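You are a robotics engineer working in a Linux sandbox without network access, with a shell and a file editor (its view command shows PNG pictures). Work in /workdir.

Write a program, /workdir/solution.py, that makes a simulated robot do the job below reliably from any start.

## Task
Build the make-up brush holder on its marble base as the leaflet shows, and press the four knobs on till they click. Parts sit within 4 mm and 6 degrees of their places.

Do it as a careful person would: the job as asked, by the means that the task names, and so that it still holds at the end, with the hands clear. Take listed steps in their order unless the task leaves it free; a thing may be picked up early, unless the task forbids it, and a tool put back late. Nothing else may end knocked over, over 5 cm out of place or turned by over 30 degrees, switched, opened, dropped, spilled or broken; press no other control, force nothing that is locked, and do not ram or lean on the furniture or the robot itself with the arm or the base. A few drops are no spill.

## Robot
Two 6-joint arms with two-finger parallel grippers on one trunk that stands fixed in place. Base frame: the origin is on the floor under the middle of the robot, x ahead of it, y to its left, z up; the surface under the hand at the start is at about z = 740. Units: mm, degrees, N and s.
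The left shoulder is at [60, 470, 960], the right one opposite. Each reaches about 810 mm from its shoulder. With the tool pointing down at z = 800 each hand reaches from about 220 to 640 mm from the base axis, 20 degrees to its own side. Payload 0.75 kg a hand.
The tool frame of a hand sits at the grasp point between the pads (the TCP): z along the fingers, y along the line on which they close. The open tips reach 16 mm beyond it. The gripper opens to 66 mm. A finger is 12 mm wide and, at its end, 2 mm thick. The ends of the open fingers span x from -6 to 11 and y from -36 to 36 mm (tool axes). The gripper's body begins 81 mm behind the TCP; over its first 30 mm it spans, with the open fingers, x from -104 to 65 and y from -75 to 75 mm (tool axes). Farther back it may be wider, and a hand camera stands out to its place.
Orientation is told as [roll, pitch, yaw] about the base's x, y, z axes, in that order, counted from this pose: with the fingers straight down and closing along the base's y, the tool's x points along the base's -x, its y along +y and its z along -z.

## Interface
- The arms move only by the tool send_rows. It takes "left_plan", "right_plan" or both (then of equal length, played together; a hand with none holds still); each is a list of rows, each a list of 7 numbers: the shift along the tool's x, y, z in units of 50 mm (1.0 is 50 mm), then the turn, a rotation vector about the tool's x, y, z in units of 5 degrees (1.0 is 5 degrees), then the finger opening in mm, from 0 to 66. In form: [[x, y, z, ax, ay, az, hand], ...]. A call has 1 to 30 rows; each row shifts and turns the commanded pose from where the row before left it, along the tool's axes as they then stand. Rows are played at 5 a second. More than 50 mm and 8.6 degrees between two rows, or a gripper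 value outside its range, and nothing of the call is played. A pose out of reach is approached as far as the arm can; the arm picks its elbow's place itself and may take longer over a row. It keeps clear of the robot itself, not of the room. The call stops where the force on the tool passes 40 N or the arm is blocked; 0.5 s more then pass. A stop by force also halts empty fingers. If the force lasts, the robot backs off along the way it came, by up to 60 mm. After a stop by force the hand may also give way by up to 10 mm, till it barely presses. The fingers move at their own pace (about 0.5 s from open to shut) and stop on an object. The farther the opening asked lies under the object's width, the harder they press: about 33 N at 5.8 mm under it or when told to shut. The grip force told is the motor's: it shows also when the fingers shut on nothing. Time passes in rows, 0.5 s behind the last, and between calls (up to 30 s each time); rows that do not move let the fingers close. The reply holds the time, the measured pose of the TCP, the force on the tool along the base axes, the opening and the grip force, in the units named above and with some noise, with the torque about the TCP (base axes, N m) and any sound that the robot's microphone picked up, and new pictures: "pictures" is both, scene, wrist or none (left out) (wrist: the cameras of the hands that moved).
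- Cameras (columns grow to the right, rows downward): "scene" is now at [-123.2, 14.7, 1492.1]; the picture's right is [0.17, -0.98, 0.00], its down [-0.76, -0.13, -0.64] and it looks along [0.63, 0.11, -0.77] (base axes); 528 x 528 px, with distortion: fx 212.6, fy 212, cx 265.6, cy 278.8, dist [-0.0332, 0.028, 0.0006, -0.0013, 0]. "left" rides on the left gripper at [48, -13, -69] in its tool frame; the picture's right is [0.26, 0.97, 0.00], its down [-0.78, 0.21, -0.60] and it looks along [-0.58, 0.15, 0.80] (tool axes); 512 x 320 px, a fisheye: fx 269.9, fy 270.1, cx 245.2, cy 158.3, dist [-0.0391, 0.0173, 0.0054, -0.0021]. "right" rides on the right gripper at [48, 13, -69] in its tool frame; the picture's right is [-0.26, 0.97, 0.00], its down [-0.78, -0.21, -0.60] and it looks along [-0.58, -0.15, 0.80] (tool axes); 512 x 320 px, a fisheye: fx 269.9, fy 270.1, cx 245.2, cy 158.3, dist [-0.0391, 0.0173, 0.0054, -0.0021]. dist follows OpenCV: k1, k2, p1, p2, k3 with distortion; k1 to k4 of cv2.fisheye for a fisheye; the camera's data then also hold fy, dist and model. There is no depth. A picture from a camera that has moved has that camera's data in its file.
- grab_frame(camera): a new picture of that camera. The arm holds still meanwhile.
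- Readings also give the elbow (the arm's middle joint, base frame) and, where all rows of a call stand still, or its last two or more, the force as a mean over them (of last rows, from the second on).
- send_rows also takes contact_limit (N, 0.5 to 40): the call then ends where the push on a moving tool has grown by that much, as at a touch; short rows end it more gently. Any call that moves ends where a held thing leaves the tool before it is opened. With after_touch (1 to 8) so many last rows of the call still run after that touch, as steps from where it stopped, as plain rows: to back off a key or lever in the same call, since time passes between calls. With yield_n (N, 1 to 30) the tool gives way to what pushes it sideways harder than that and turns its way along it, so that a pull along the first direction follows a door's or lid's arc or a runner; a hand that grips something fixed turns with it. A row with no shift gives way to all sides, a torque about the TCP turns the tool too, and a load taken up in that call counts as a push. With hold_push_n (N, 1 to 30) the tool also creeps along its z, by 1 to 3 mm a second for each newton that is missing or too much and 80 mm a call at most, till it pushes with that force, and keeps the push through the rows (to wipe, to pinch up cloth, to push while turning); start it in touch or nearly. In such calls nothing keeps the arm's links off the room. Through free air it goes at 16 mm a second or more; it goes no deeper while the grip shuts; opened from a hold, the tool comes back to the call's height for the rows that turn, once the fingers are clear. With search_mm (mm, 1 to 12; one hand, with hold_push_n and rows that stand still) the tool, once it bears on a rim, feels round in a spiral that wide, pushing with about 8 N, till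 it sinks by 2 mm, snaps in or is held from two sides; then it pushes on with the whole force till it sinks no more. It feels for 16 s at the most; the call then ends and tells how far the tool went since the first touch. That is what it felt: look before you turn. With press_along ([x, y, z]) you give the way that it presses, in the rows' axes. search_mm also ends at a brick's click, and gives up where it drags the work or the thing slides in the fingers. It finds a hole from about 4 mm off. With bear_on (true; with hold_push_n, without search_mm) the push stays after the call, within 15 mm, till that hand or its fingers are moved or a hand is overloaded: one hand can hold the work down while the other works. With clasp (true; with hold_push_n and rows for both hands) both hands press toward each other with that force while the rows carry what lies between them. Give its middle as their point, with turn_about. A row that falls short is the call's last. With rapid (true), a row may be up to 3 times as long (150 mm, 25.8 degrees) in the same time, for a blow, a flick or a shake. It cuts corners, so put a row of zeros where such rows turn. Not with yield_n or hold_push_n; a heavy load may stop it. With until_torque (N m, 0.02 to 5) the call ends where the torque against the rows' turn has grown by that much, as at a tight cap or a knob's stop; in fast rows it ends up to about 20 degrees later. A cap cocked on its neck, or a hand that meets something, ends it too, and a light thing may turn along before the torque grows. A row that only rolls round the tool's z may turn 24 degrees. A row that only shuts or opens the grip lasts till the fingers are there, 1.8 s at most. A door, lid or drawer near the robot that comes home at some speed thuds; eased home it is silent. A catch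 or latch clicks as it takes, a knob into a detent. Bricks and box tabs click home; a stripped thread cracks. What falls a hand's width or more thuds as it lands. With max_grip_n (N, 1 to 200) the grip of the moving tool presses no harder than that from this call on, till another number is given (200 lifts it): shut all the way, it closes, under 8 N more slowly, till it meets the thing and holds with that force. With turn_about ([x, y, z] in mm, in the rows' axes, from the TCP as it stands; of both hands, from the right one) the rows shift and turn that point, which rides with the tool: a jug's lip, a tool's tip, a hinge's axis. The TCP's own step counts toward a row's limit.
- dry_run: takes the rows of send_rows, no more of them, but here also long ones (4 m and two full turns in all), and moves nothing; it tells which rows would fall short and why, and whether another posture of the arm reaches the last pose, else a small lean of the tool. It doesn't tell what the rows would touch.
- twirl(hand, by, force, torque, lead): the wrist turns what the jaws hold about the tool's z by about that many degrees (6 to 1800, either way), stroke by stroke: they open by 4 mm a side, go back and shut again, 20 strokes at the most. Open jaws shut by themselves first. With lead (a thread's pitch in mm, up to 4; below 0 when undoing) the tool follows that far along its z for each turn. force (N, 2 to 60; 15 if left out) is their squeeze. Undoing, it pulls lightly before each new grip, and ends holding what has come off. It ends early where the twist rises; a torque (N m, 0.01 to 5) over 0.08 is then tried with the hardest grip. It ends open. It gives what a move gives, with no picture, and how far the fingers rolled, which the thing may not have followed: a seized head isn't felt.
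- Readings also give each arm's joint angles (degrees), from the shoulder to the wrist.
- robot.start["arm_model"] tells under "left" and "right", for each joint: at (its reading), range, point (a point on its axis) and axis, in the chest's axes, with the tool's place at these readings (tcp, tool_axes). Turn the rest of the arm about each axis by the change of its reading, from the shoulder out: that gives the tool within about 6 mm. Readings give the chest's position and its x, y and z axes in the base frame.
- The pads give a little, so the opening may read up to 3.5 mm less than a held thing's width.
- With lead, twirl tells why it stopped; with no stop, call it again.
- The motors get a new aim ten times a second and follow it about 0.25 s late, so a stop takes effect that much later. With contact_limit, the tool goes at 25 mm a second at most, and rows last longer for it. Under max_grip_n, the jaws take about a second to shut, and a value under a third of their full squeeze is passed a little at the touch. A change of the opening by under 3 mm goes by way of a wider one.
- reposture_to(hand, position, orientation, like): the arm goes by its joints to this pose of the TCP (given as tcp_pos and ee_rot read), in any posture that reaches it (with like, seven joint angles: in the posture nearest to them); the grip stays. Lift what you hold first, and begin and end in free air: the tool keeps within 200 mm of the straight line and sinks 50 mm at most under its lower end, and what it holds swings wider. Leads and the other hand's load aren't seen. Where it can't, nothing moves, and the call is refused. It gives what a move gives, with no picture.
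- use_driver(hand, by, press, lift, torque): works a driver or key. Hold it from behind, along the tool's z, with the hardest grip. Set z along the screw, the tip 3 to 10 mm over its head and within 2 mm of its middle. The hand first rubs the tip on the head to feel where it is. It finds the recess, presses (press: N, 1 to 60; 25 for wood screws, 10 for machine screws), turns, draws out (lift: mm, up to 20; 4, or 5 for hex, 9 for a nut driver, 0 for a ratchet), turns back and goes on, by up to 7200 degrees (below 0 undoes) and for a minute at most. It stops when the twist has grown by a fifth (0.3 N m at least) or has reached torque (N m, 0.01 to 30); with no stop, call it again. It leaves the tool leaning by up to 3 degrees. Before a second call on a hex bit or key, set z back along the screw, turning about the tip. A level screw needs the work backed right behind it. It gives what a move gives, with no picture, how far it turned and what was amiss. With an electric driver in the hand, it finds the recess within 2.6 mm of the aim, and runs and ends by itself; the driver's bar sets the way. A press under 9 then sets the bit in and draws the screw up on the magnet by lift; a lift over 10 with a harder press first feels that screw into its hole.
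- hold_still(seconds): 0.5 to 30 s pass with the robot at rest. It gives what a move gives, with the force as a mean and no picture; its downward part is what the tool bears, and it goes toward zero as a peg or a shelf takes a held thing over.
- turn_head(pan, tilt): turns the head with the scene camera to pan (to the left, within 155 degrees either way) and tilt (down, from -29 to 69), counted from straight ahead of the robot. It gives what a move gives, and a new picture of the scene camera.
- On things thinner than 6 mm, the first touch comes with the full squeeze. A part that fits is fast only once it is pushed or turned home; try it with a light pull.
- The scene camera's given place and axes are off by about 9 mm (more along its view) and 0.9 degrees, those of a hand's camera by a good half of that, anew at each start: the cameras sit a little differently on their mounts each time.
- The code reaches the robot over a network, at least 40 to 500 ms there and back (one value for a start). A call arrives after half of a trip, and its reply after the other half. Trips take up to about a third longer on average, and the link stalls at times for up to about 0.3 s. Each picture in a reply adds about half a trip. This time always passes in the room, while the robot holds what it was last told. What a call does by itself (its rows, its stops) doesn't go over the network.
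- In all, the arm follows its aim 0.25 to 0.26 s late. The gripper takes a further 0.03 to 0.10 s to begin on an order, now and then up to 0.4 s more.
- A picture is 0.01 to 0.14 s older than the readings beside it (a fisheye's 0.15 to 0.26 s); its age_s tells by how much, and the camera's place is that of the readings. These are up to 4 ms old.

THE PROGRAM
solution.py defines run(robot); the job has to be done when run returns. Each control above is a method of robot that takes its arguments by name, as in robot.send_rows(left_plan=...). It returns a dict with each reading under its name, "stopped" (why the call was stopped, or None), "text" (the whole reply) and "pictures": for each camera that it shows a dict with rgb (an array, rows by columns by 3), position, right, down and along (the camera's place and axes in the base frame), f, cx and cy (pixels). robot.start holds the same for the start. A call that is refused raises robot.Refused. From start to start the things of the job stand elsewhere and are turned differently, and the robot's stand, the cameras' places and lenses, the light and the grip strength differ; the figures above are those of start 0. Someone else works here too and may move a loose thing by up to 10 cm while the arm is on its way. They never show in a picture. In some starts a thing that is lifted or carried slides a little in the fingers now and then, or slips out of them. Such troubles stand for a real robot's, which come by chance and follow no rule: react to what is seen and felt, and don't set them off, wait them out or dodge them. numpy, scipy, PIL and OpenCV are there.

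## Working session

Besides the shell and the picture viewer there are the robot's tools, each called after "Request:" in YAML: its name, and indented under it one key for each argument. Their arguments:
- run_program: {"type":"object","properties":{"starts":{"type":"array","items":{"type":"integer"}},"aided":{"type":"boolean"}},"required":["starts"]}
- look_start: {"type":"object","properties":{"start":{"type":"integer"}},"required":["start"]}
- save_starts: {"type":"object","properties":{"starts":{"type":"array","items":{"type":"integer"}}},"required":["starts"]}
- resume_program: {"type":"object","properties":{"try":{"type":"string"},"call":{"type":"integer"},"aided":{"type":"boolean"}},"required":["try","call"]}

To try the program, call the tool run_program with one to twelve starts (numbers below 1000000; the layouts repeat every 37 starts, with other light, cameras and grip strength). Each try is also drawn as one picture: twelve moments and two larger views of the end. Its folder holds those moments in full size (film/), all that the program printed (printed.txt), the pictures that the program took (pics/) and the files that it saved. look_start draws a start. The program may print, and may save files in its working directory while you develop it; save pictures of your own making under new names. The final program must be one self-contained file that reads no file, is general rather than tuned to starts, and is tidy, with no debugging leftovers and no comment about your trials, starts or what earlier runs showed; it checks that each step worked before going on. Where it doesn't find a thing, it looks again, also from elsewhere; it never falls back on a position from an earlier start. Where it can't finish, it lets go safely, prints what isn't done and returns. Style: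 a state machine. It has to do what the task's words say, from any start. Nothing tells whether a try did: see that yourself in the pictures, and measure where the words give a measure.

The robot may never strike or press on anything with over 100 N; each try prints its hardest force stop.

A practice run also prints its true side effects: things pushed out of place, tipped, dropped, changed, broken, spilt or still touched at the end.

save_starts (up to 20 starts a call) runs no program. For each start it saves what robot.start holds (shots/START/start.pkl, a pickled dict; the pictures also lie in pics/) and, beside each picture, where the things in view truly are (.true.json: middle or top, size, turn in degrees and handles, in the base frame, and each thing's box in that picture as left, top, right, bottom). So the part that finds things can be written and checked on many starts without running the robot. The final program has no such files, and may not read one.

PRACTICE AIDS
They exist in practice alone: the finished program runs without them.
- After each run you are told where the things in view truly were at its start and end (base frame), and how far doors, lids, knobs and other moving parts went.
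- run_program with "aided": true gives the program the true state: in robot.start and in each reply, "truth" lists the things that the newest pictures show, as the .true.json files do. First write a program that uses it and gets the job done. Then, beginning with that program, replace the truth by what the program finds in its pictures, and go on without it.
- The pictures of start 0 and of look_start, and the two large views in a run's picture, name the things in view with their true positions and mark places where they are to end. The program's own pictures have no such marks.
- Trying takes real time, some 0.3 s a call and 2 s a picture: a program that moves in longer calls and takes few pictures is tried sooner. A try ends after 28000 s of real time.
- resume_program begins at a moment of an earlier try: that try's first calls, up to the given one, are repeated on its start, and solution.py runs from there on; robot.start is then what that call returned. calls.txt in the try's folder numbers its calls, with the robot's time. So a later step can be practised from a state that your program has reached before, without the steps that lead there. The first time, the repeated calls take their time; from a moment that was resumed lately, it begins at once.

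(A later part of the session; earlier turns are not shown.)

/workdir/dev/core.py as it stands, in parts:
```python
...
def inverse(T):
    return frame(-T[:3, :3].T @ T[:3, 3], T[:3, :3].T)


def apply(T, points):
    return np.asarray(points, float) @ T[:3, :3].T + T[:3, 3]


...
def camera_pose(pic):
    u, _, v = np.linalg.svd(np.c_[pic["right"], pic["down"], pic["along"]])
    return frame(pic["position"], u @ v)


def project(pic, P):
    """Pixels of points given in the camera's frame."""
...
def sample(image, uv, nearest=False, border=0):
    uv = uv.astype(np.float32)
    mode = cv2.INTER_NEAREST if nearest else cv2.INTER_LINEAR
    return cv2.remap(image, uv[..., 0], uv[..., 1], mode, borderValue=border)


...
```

View /workdir/tmp/a.png

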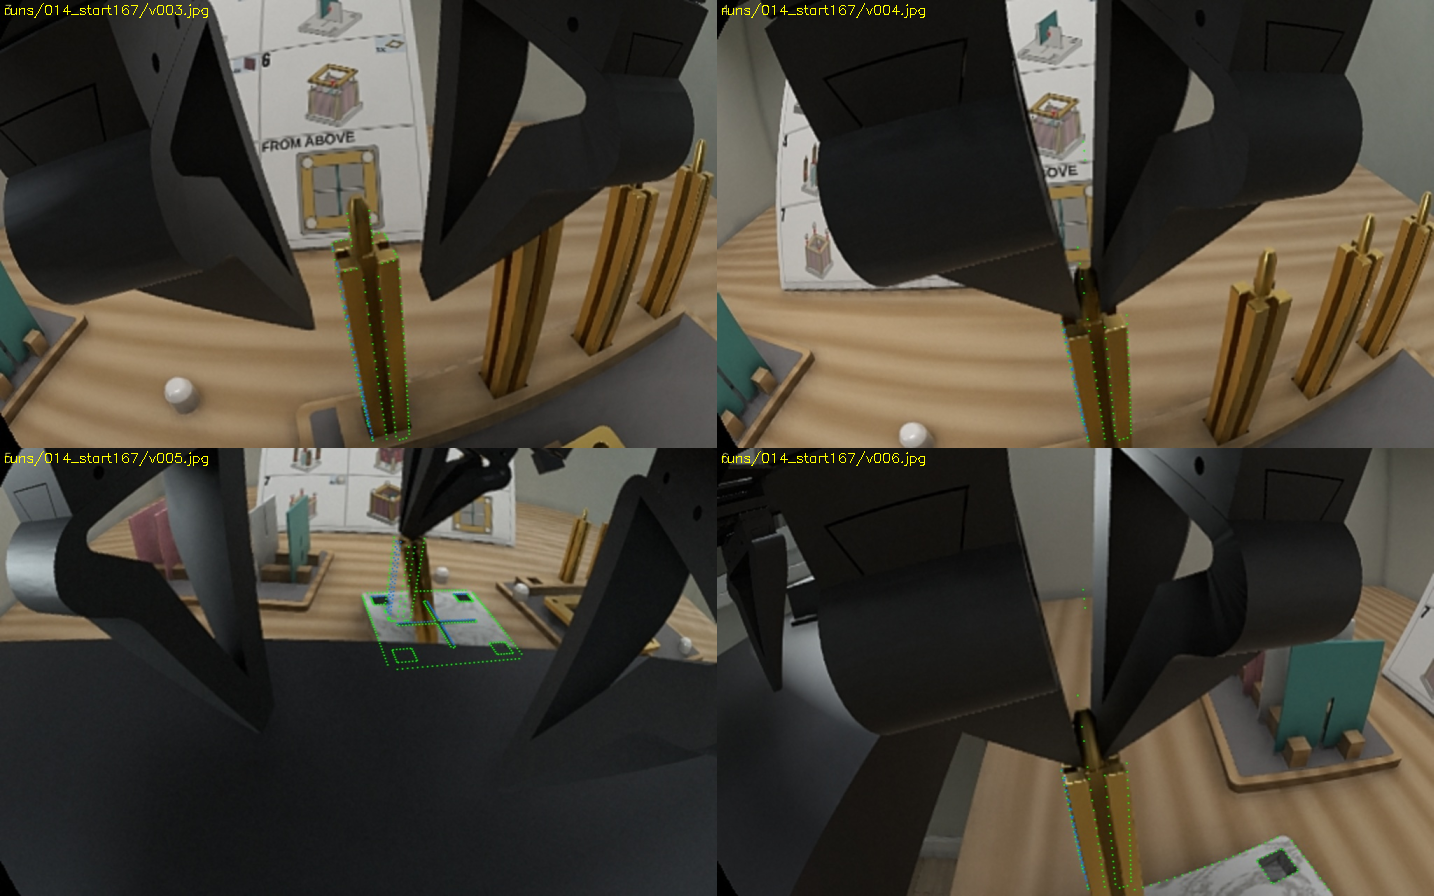

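```bash
cd /workdir; python - <<'E'
import pickle,sys,glob
sys.path[:0]=['dev']
from core import *
np.set_printoptions(precision=1,suppress=True,linewidth=170)
for d in sorted(glob.glob('runs/01[0-4]*')):
  try:L=pickle.load(open(d+'/log.pkl','rb'))
  except: continue
  for h in('left','right'):
    w=[(l['reply'][h+'_width'],l['reply'][h+'_gripper_force']) for l in L if l['reply'][h+'_gripper_force']>5 or 0<l['reply'][h+'_width']<17]
    if w:print(d[5:],h[0],len(w),'w',min(x[0] for x in w),max(x[0] for x in w),'f',min(x[1] for x in w),max(x[1] for x in w), w[:5] if '167' in d or '93' in d else '')
# platform edge from the scene pictures
for s in (0,1,2,3,19):
    st=pickle.load(open(f'shots/{s}/start.pkl','rb'));p=st['pictures']['scene'];C=camera_pose(p);im=p['rgb'].astype(float)
    out=[]
    for y in(-200,-100,0,100,200):
        xs=np.arange(60,330,1.);P=np.c_[xs,np.full(len(xs),y),np.full(len(xs),833)]
        c=sample(p['rgb'].astype(np.float32),project(p,apply(inverse(C),P))[None])[0].sum(1)
        out.append(xs[np.argmax(np.convolve(np.diff(np.log(c+10)),np.ones(5),'same'))])
    print(s,out,C[:3,3])
E
```

```text
010_start19 l 11 w 2.0 2.0 f 30.8 31.5 
010_start19 r 23 w 15.2 16.4 f 30.4 31.4 
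011_start19 l 171 w 2.0 16.0 f 0.0 31.6 
011_start19 r 87 w 15.2 15.2 f 30.5 31.9 
012_start19 r 58 w 15.2 15.2 f 30.4 31.7 
013_start19 r 99 w 0.0 0.0 f 23.2 25.0 
014_start0 l 5 w 7.4 16.4 f 0.1 33.0 
014_start130 l 5 w 2.0 2.0 f 25.9 26.2 
014_start167 r 11 w 4.4 16.4 f 0.9 22.2 [(15.3, 21.3), (15.3, 22.2), (16.4, 0.9), (4.8, 21.7), (4.8, 21.9)]
014_start18 l 5 w 0.0 16.0 f 0.1 24.2 
014_start19 r 5 w 15.2 15.2 f 30.4 31.3 
014_start204 r 66 w 15.1 15.1 f 32.1 33.7 
014_start241 r 68 w 15.3 15.3 f 23.4 24.9 
014_start278 l 5 w 1.9 1.9 f 26.9 27.5 
014_start315 r 76 w 15.2 15.6 f 25.2 26.6 
014_start352 r 64 w 15.0 15.2 f 32.5 33.7 
014_start56 l 5 w 1.8 1.8 f 27.6 28.6 
014_start93 l 5 w 2.0 2.0 f 20.6 21.2 [(2.0, 21.1), (2.0, 20.7), (2.0, 20.6), (2.0, 21.0), (2.0, 21.2)]
0 [np.float64(195.0), np.float64(193.0), np.float64(193.0), np.float64(191.0), np.float64(191.0)] [-123.2   14.7 1492.1]
1 [np.float64(178.0), np.float64(178.0), np.float64(180.0), np.float64(181.0), np.float64(182.0)] [-121.5   12.7 1494.1]
2 [np.float64(197.0), np.float64(196.0), np.float64(195.0), np.float64(194.0), np.float64(195.0)] [-137.7    9.1 1475.5]
3 [np.float64(195.0), np.float64(194.0), np.float64(194.0), np.float64(193.0), np.float64(193.0)] [-137.4   10.3 1476. ]
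19 [np.float64(166.0), np.float64(166.0), np.float64(166.0), np.float64(167.0), np.float64(167.0)] [-118.1    9.5 1498.4]
```

```bash
cd /workdir; python - <<'E'
import pickle,sys,glob
sys.path[:0]=['dev']
from core import *
ims=[]
for s in (1,5,9,12,14,16):
    st=pickle.load(open(f'shots/{s}/start.pkl','rb'))
    ims.append(np.hstack([st['pictures'][k]['rgb'][::-1,::-1,::-1] for k in('left','right')]+[cv2.resize(st['pictures']['scene']['rgb'][165:325,150:406,::-1],None,fx=2,fy=2,interpolation=cv2.INTER_CUBIC)]))
cv2.imwrite('tmp/a.png',np.vstack(ims[:4]))
E
```

```text
(no output)
```

View /workdir/tmp/a.png

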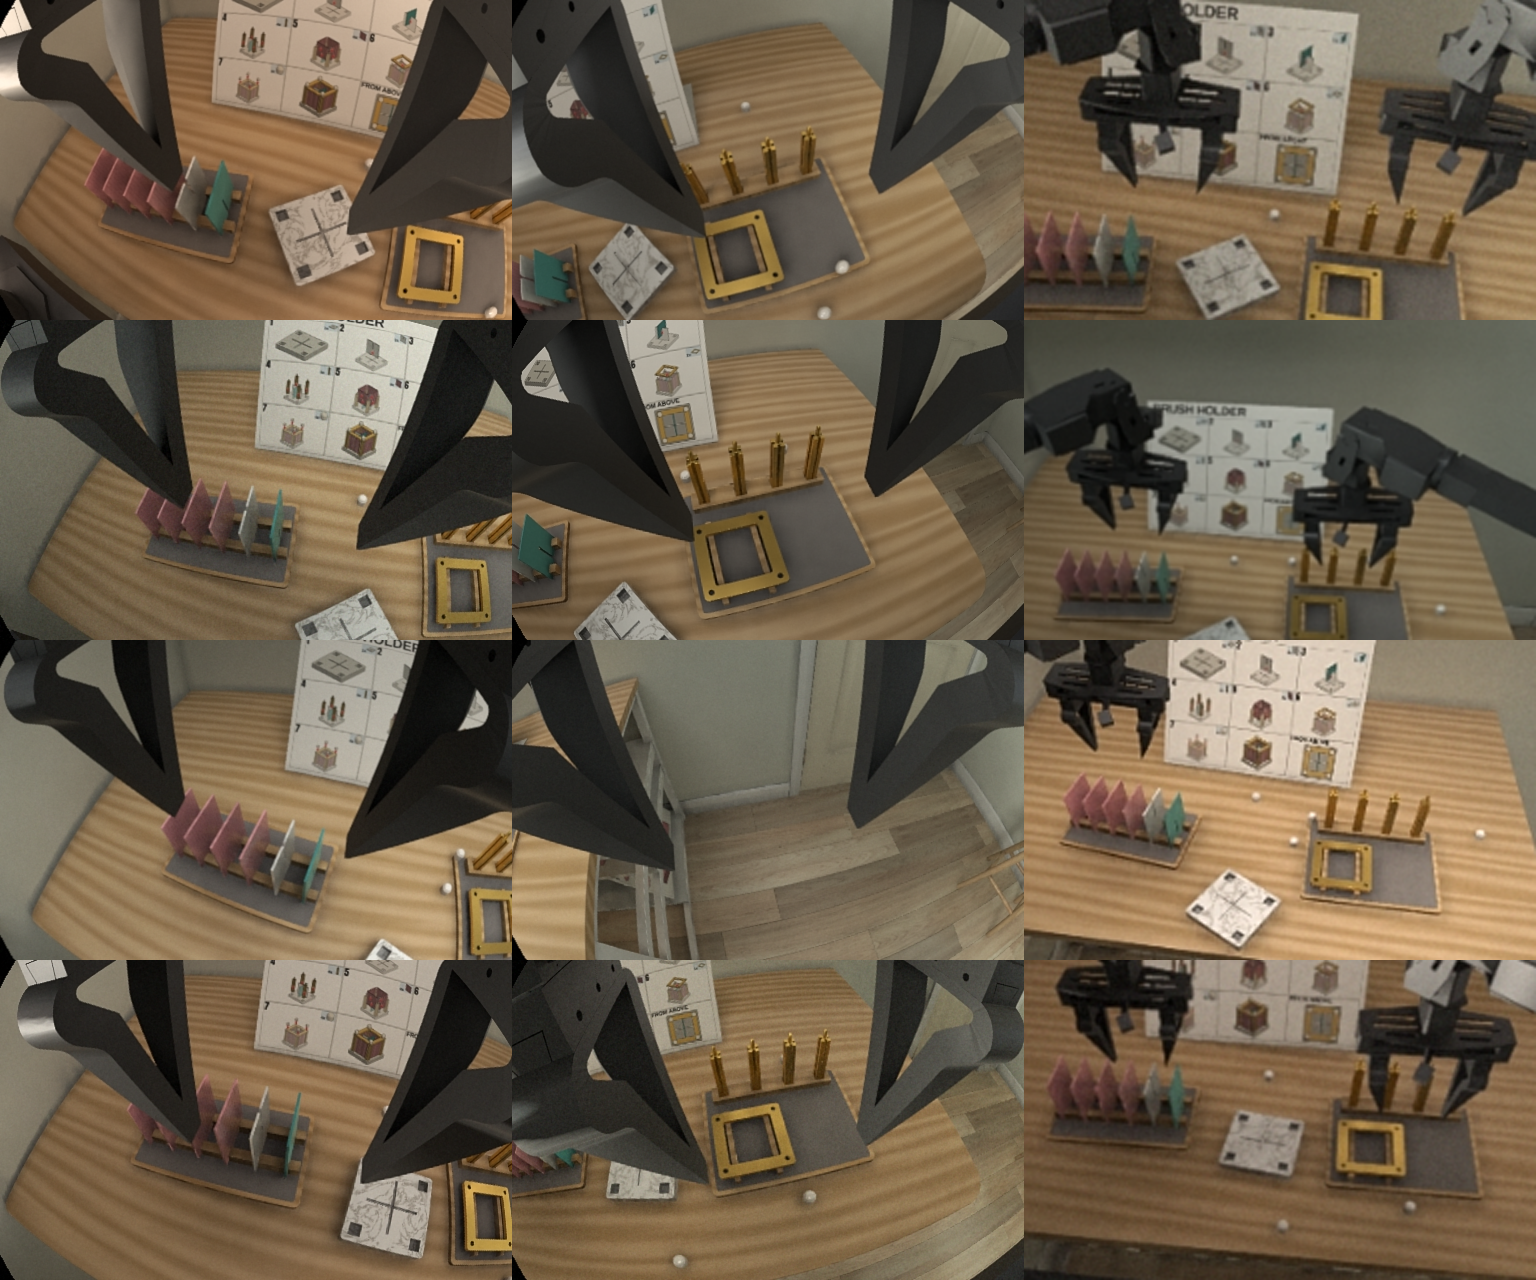

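```bash
cd /workdir; python - <<'E'
import pickle,sys,glob
sys.path[:0]=['dev']
from core import *
ims=[]
for s in range(20):
    st=pickle.load(open(f'shots/{s}/start.pkl','rb'));p=st['pictures']['scene'];C=camera_pose(p)
    X,Y=np.meshgrid(np.arange(900,180,-3.),np.arange(600,-600,-3.),indexing='ij')
    im=sample(p['rgb'],project(p,apply(inverse(C),np.stack([X,Y,X*0+740],-1))))[...,::-1].copy()
    for x in(300,500,700):cv2.line(im,(0,(900-x)//3),(400,(900-x)//3),(0,255,0),1)
    cv2.putText(im,str(s),(5,20),0,.7,(0,255,255),2);ims.append(im)
cv2.imwrite('tmp/a.png',np.vstack([np.hstack(ims[k:k+4]) for k in range(0,20,4)]))
E
```

```text
(no output)
```

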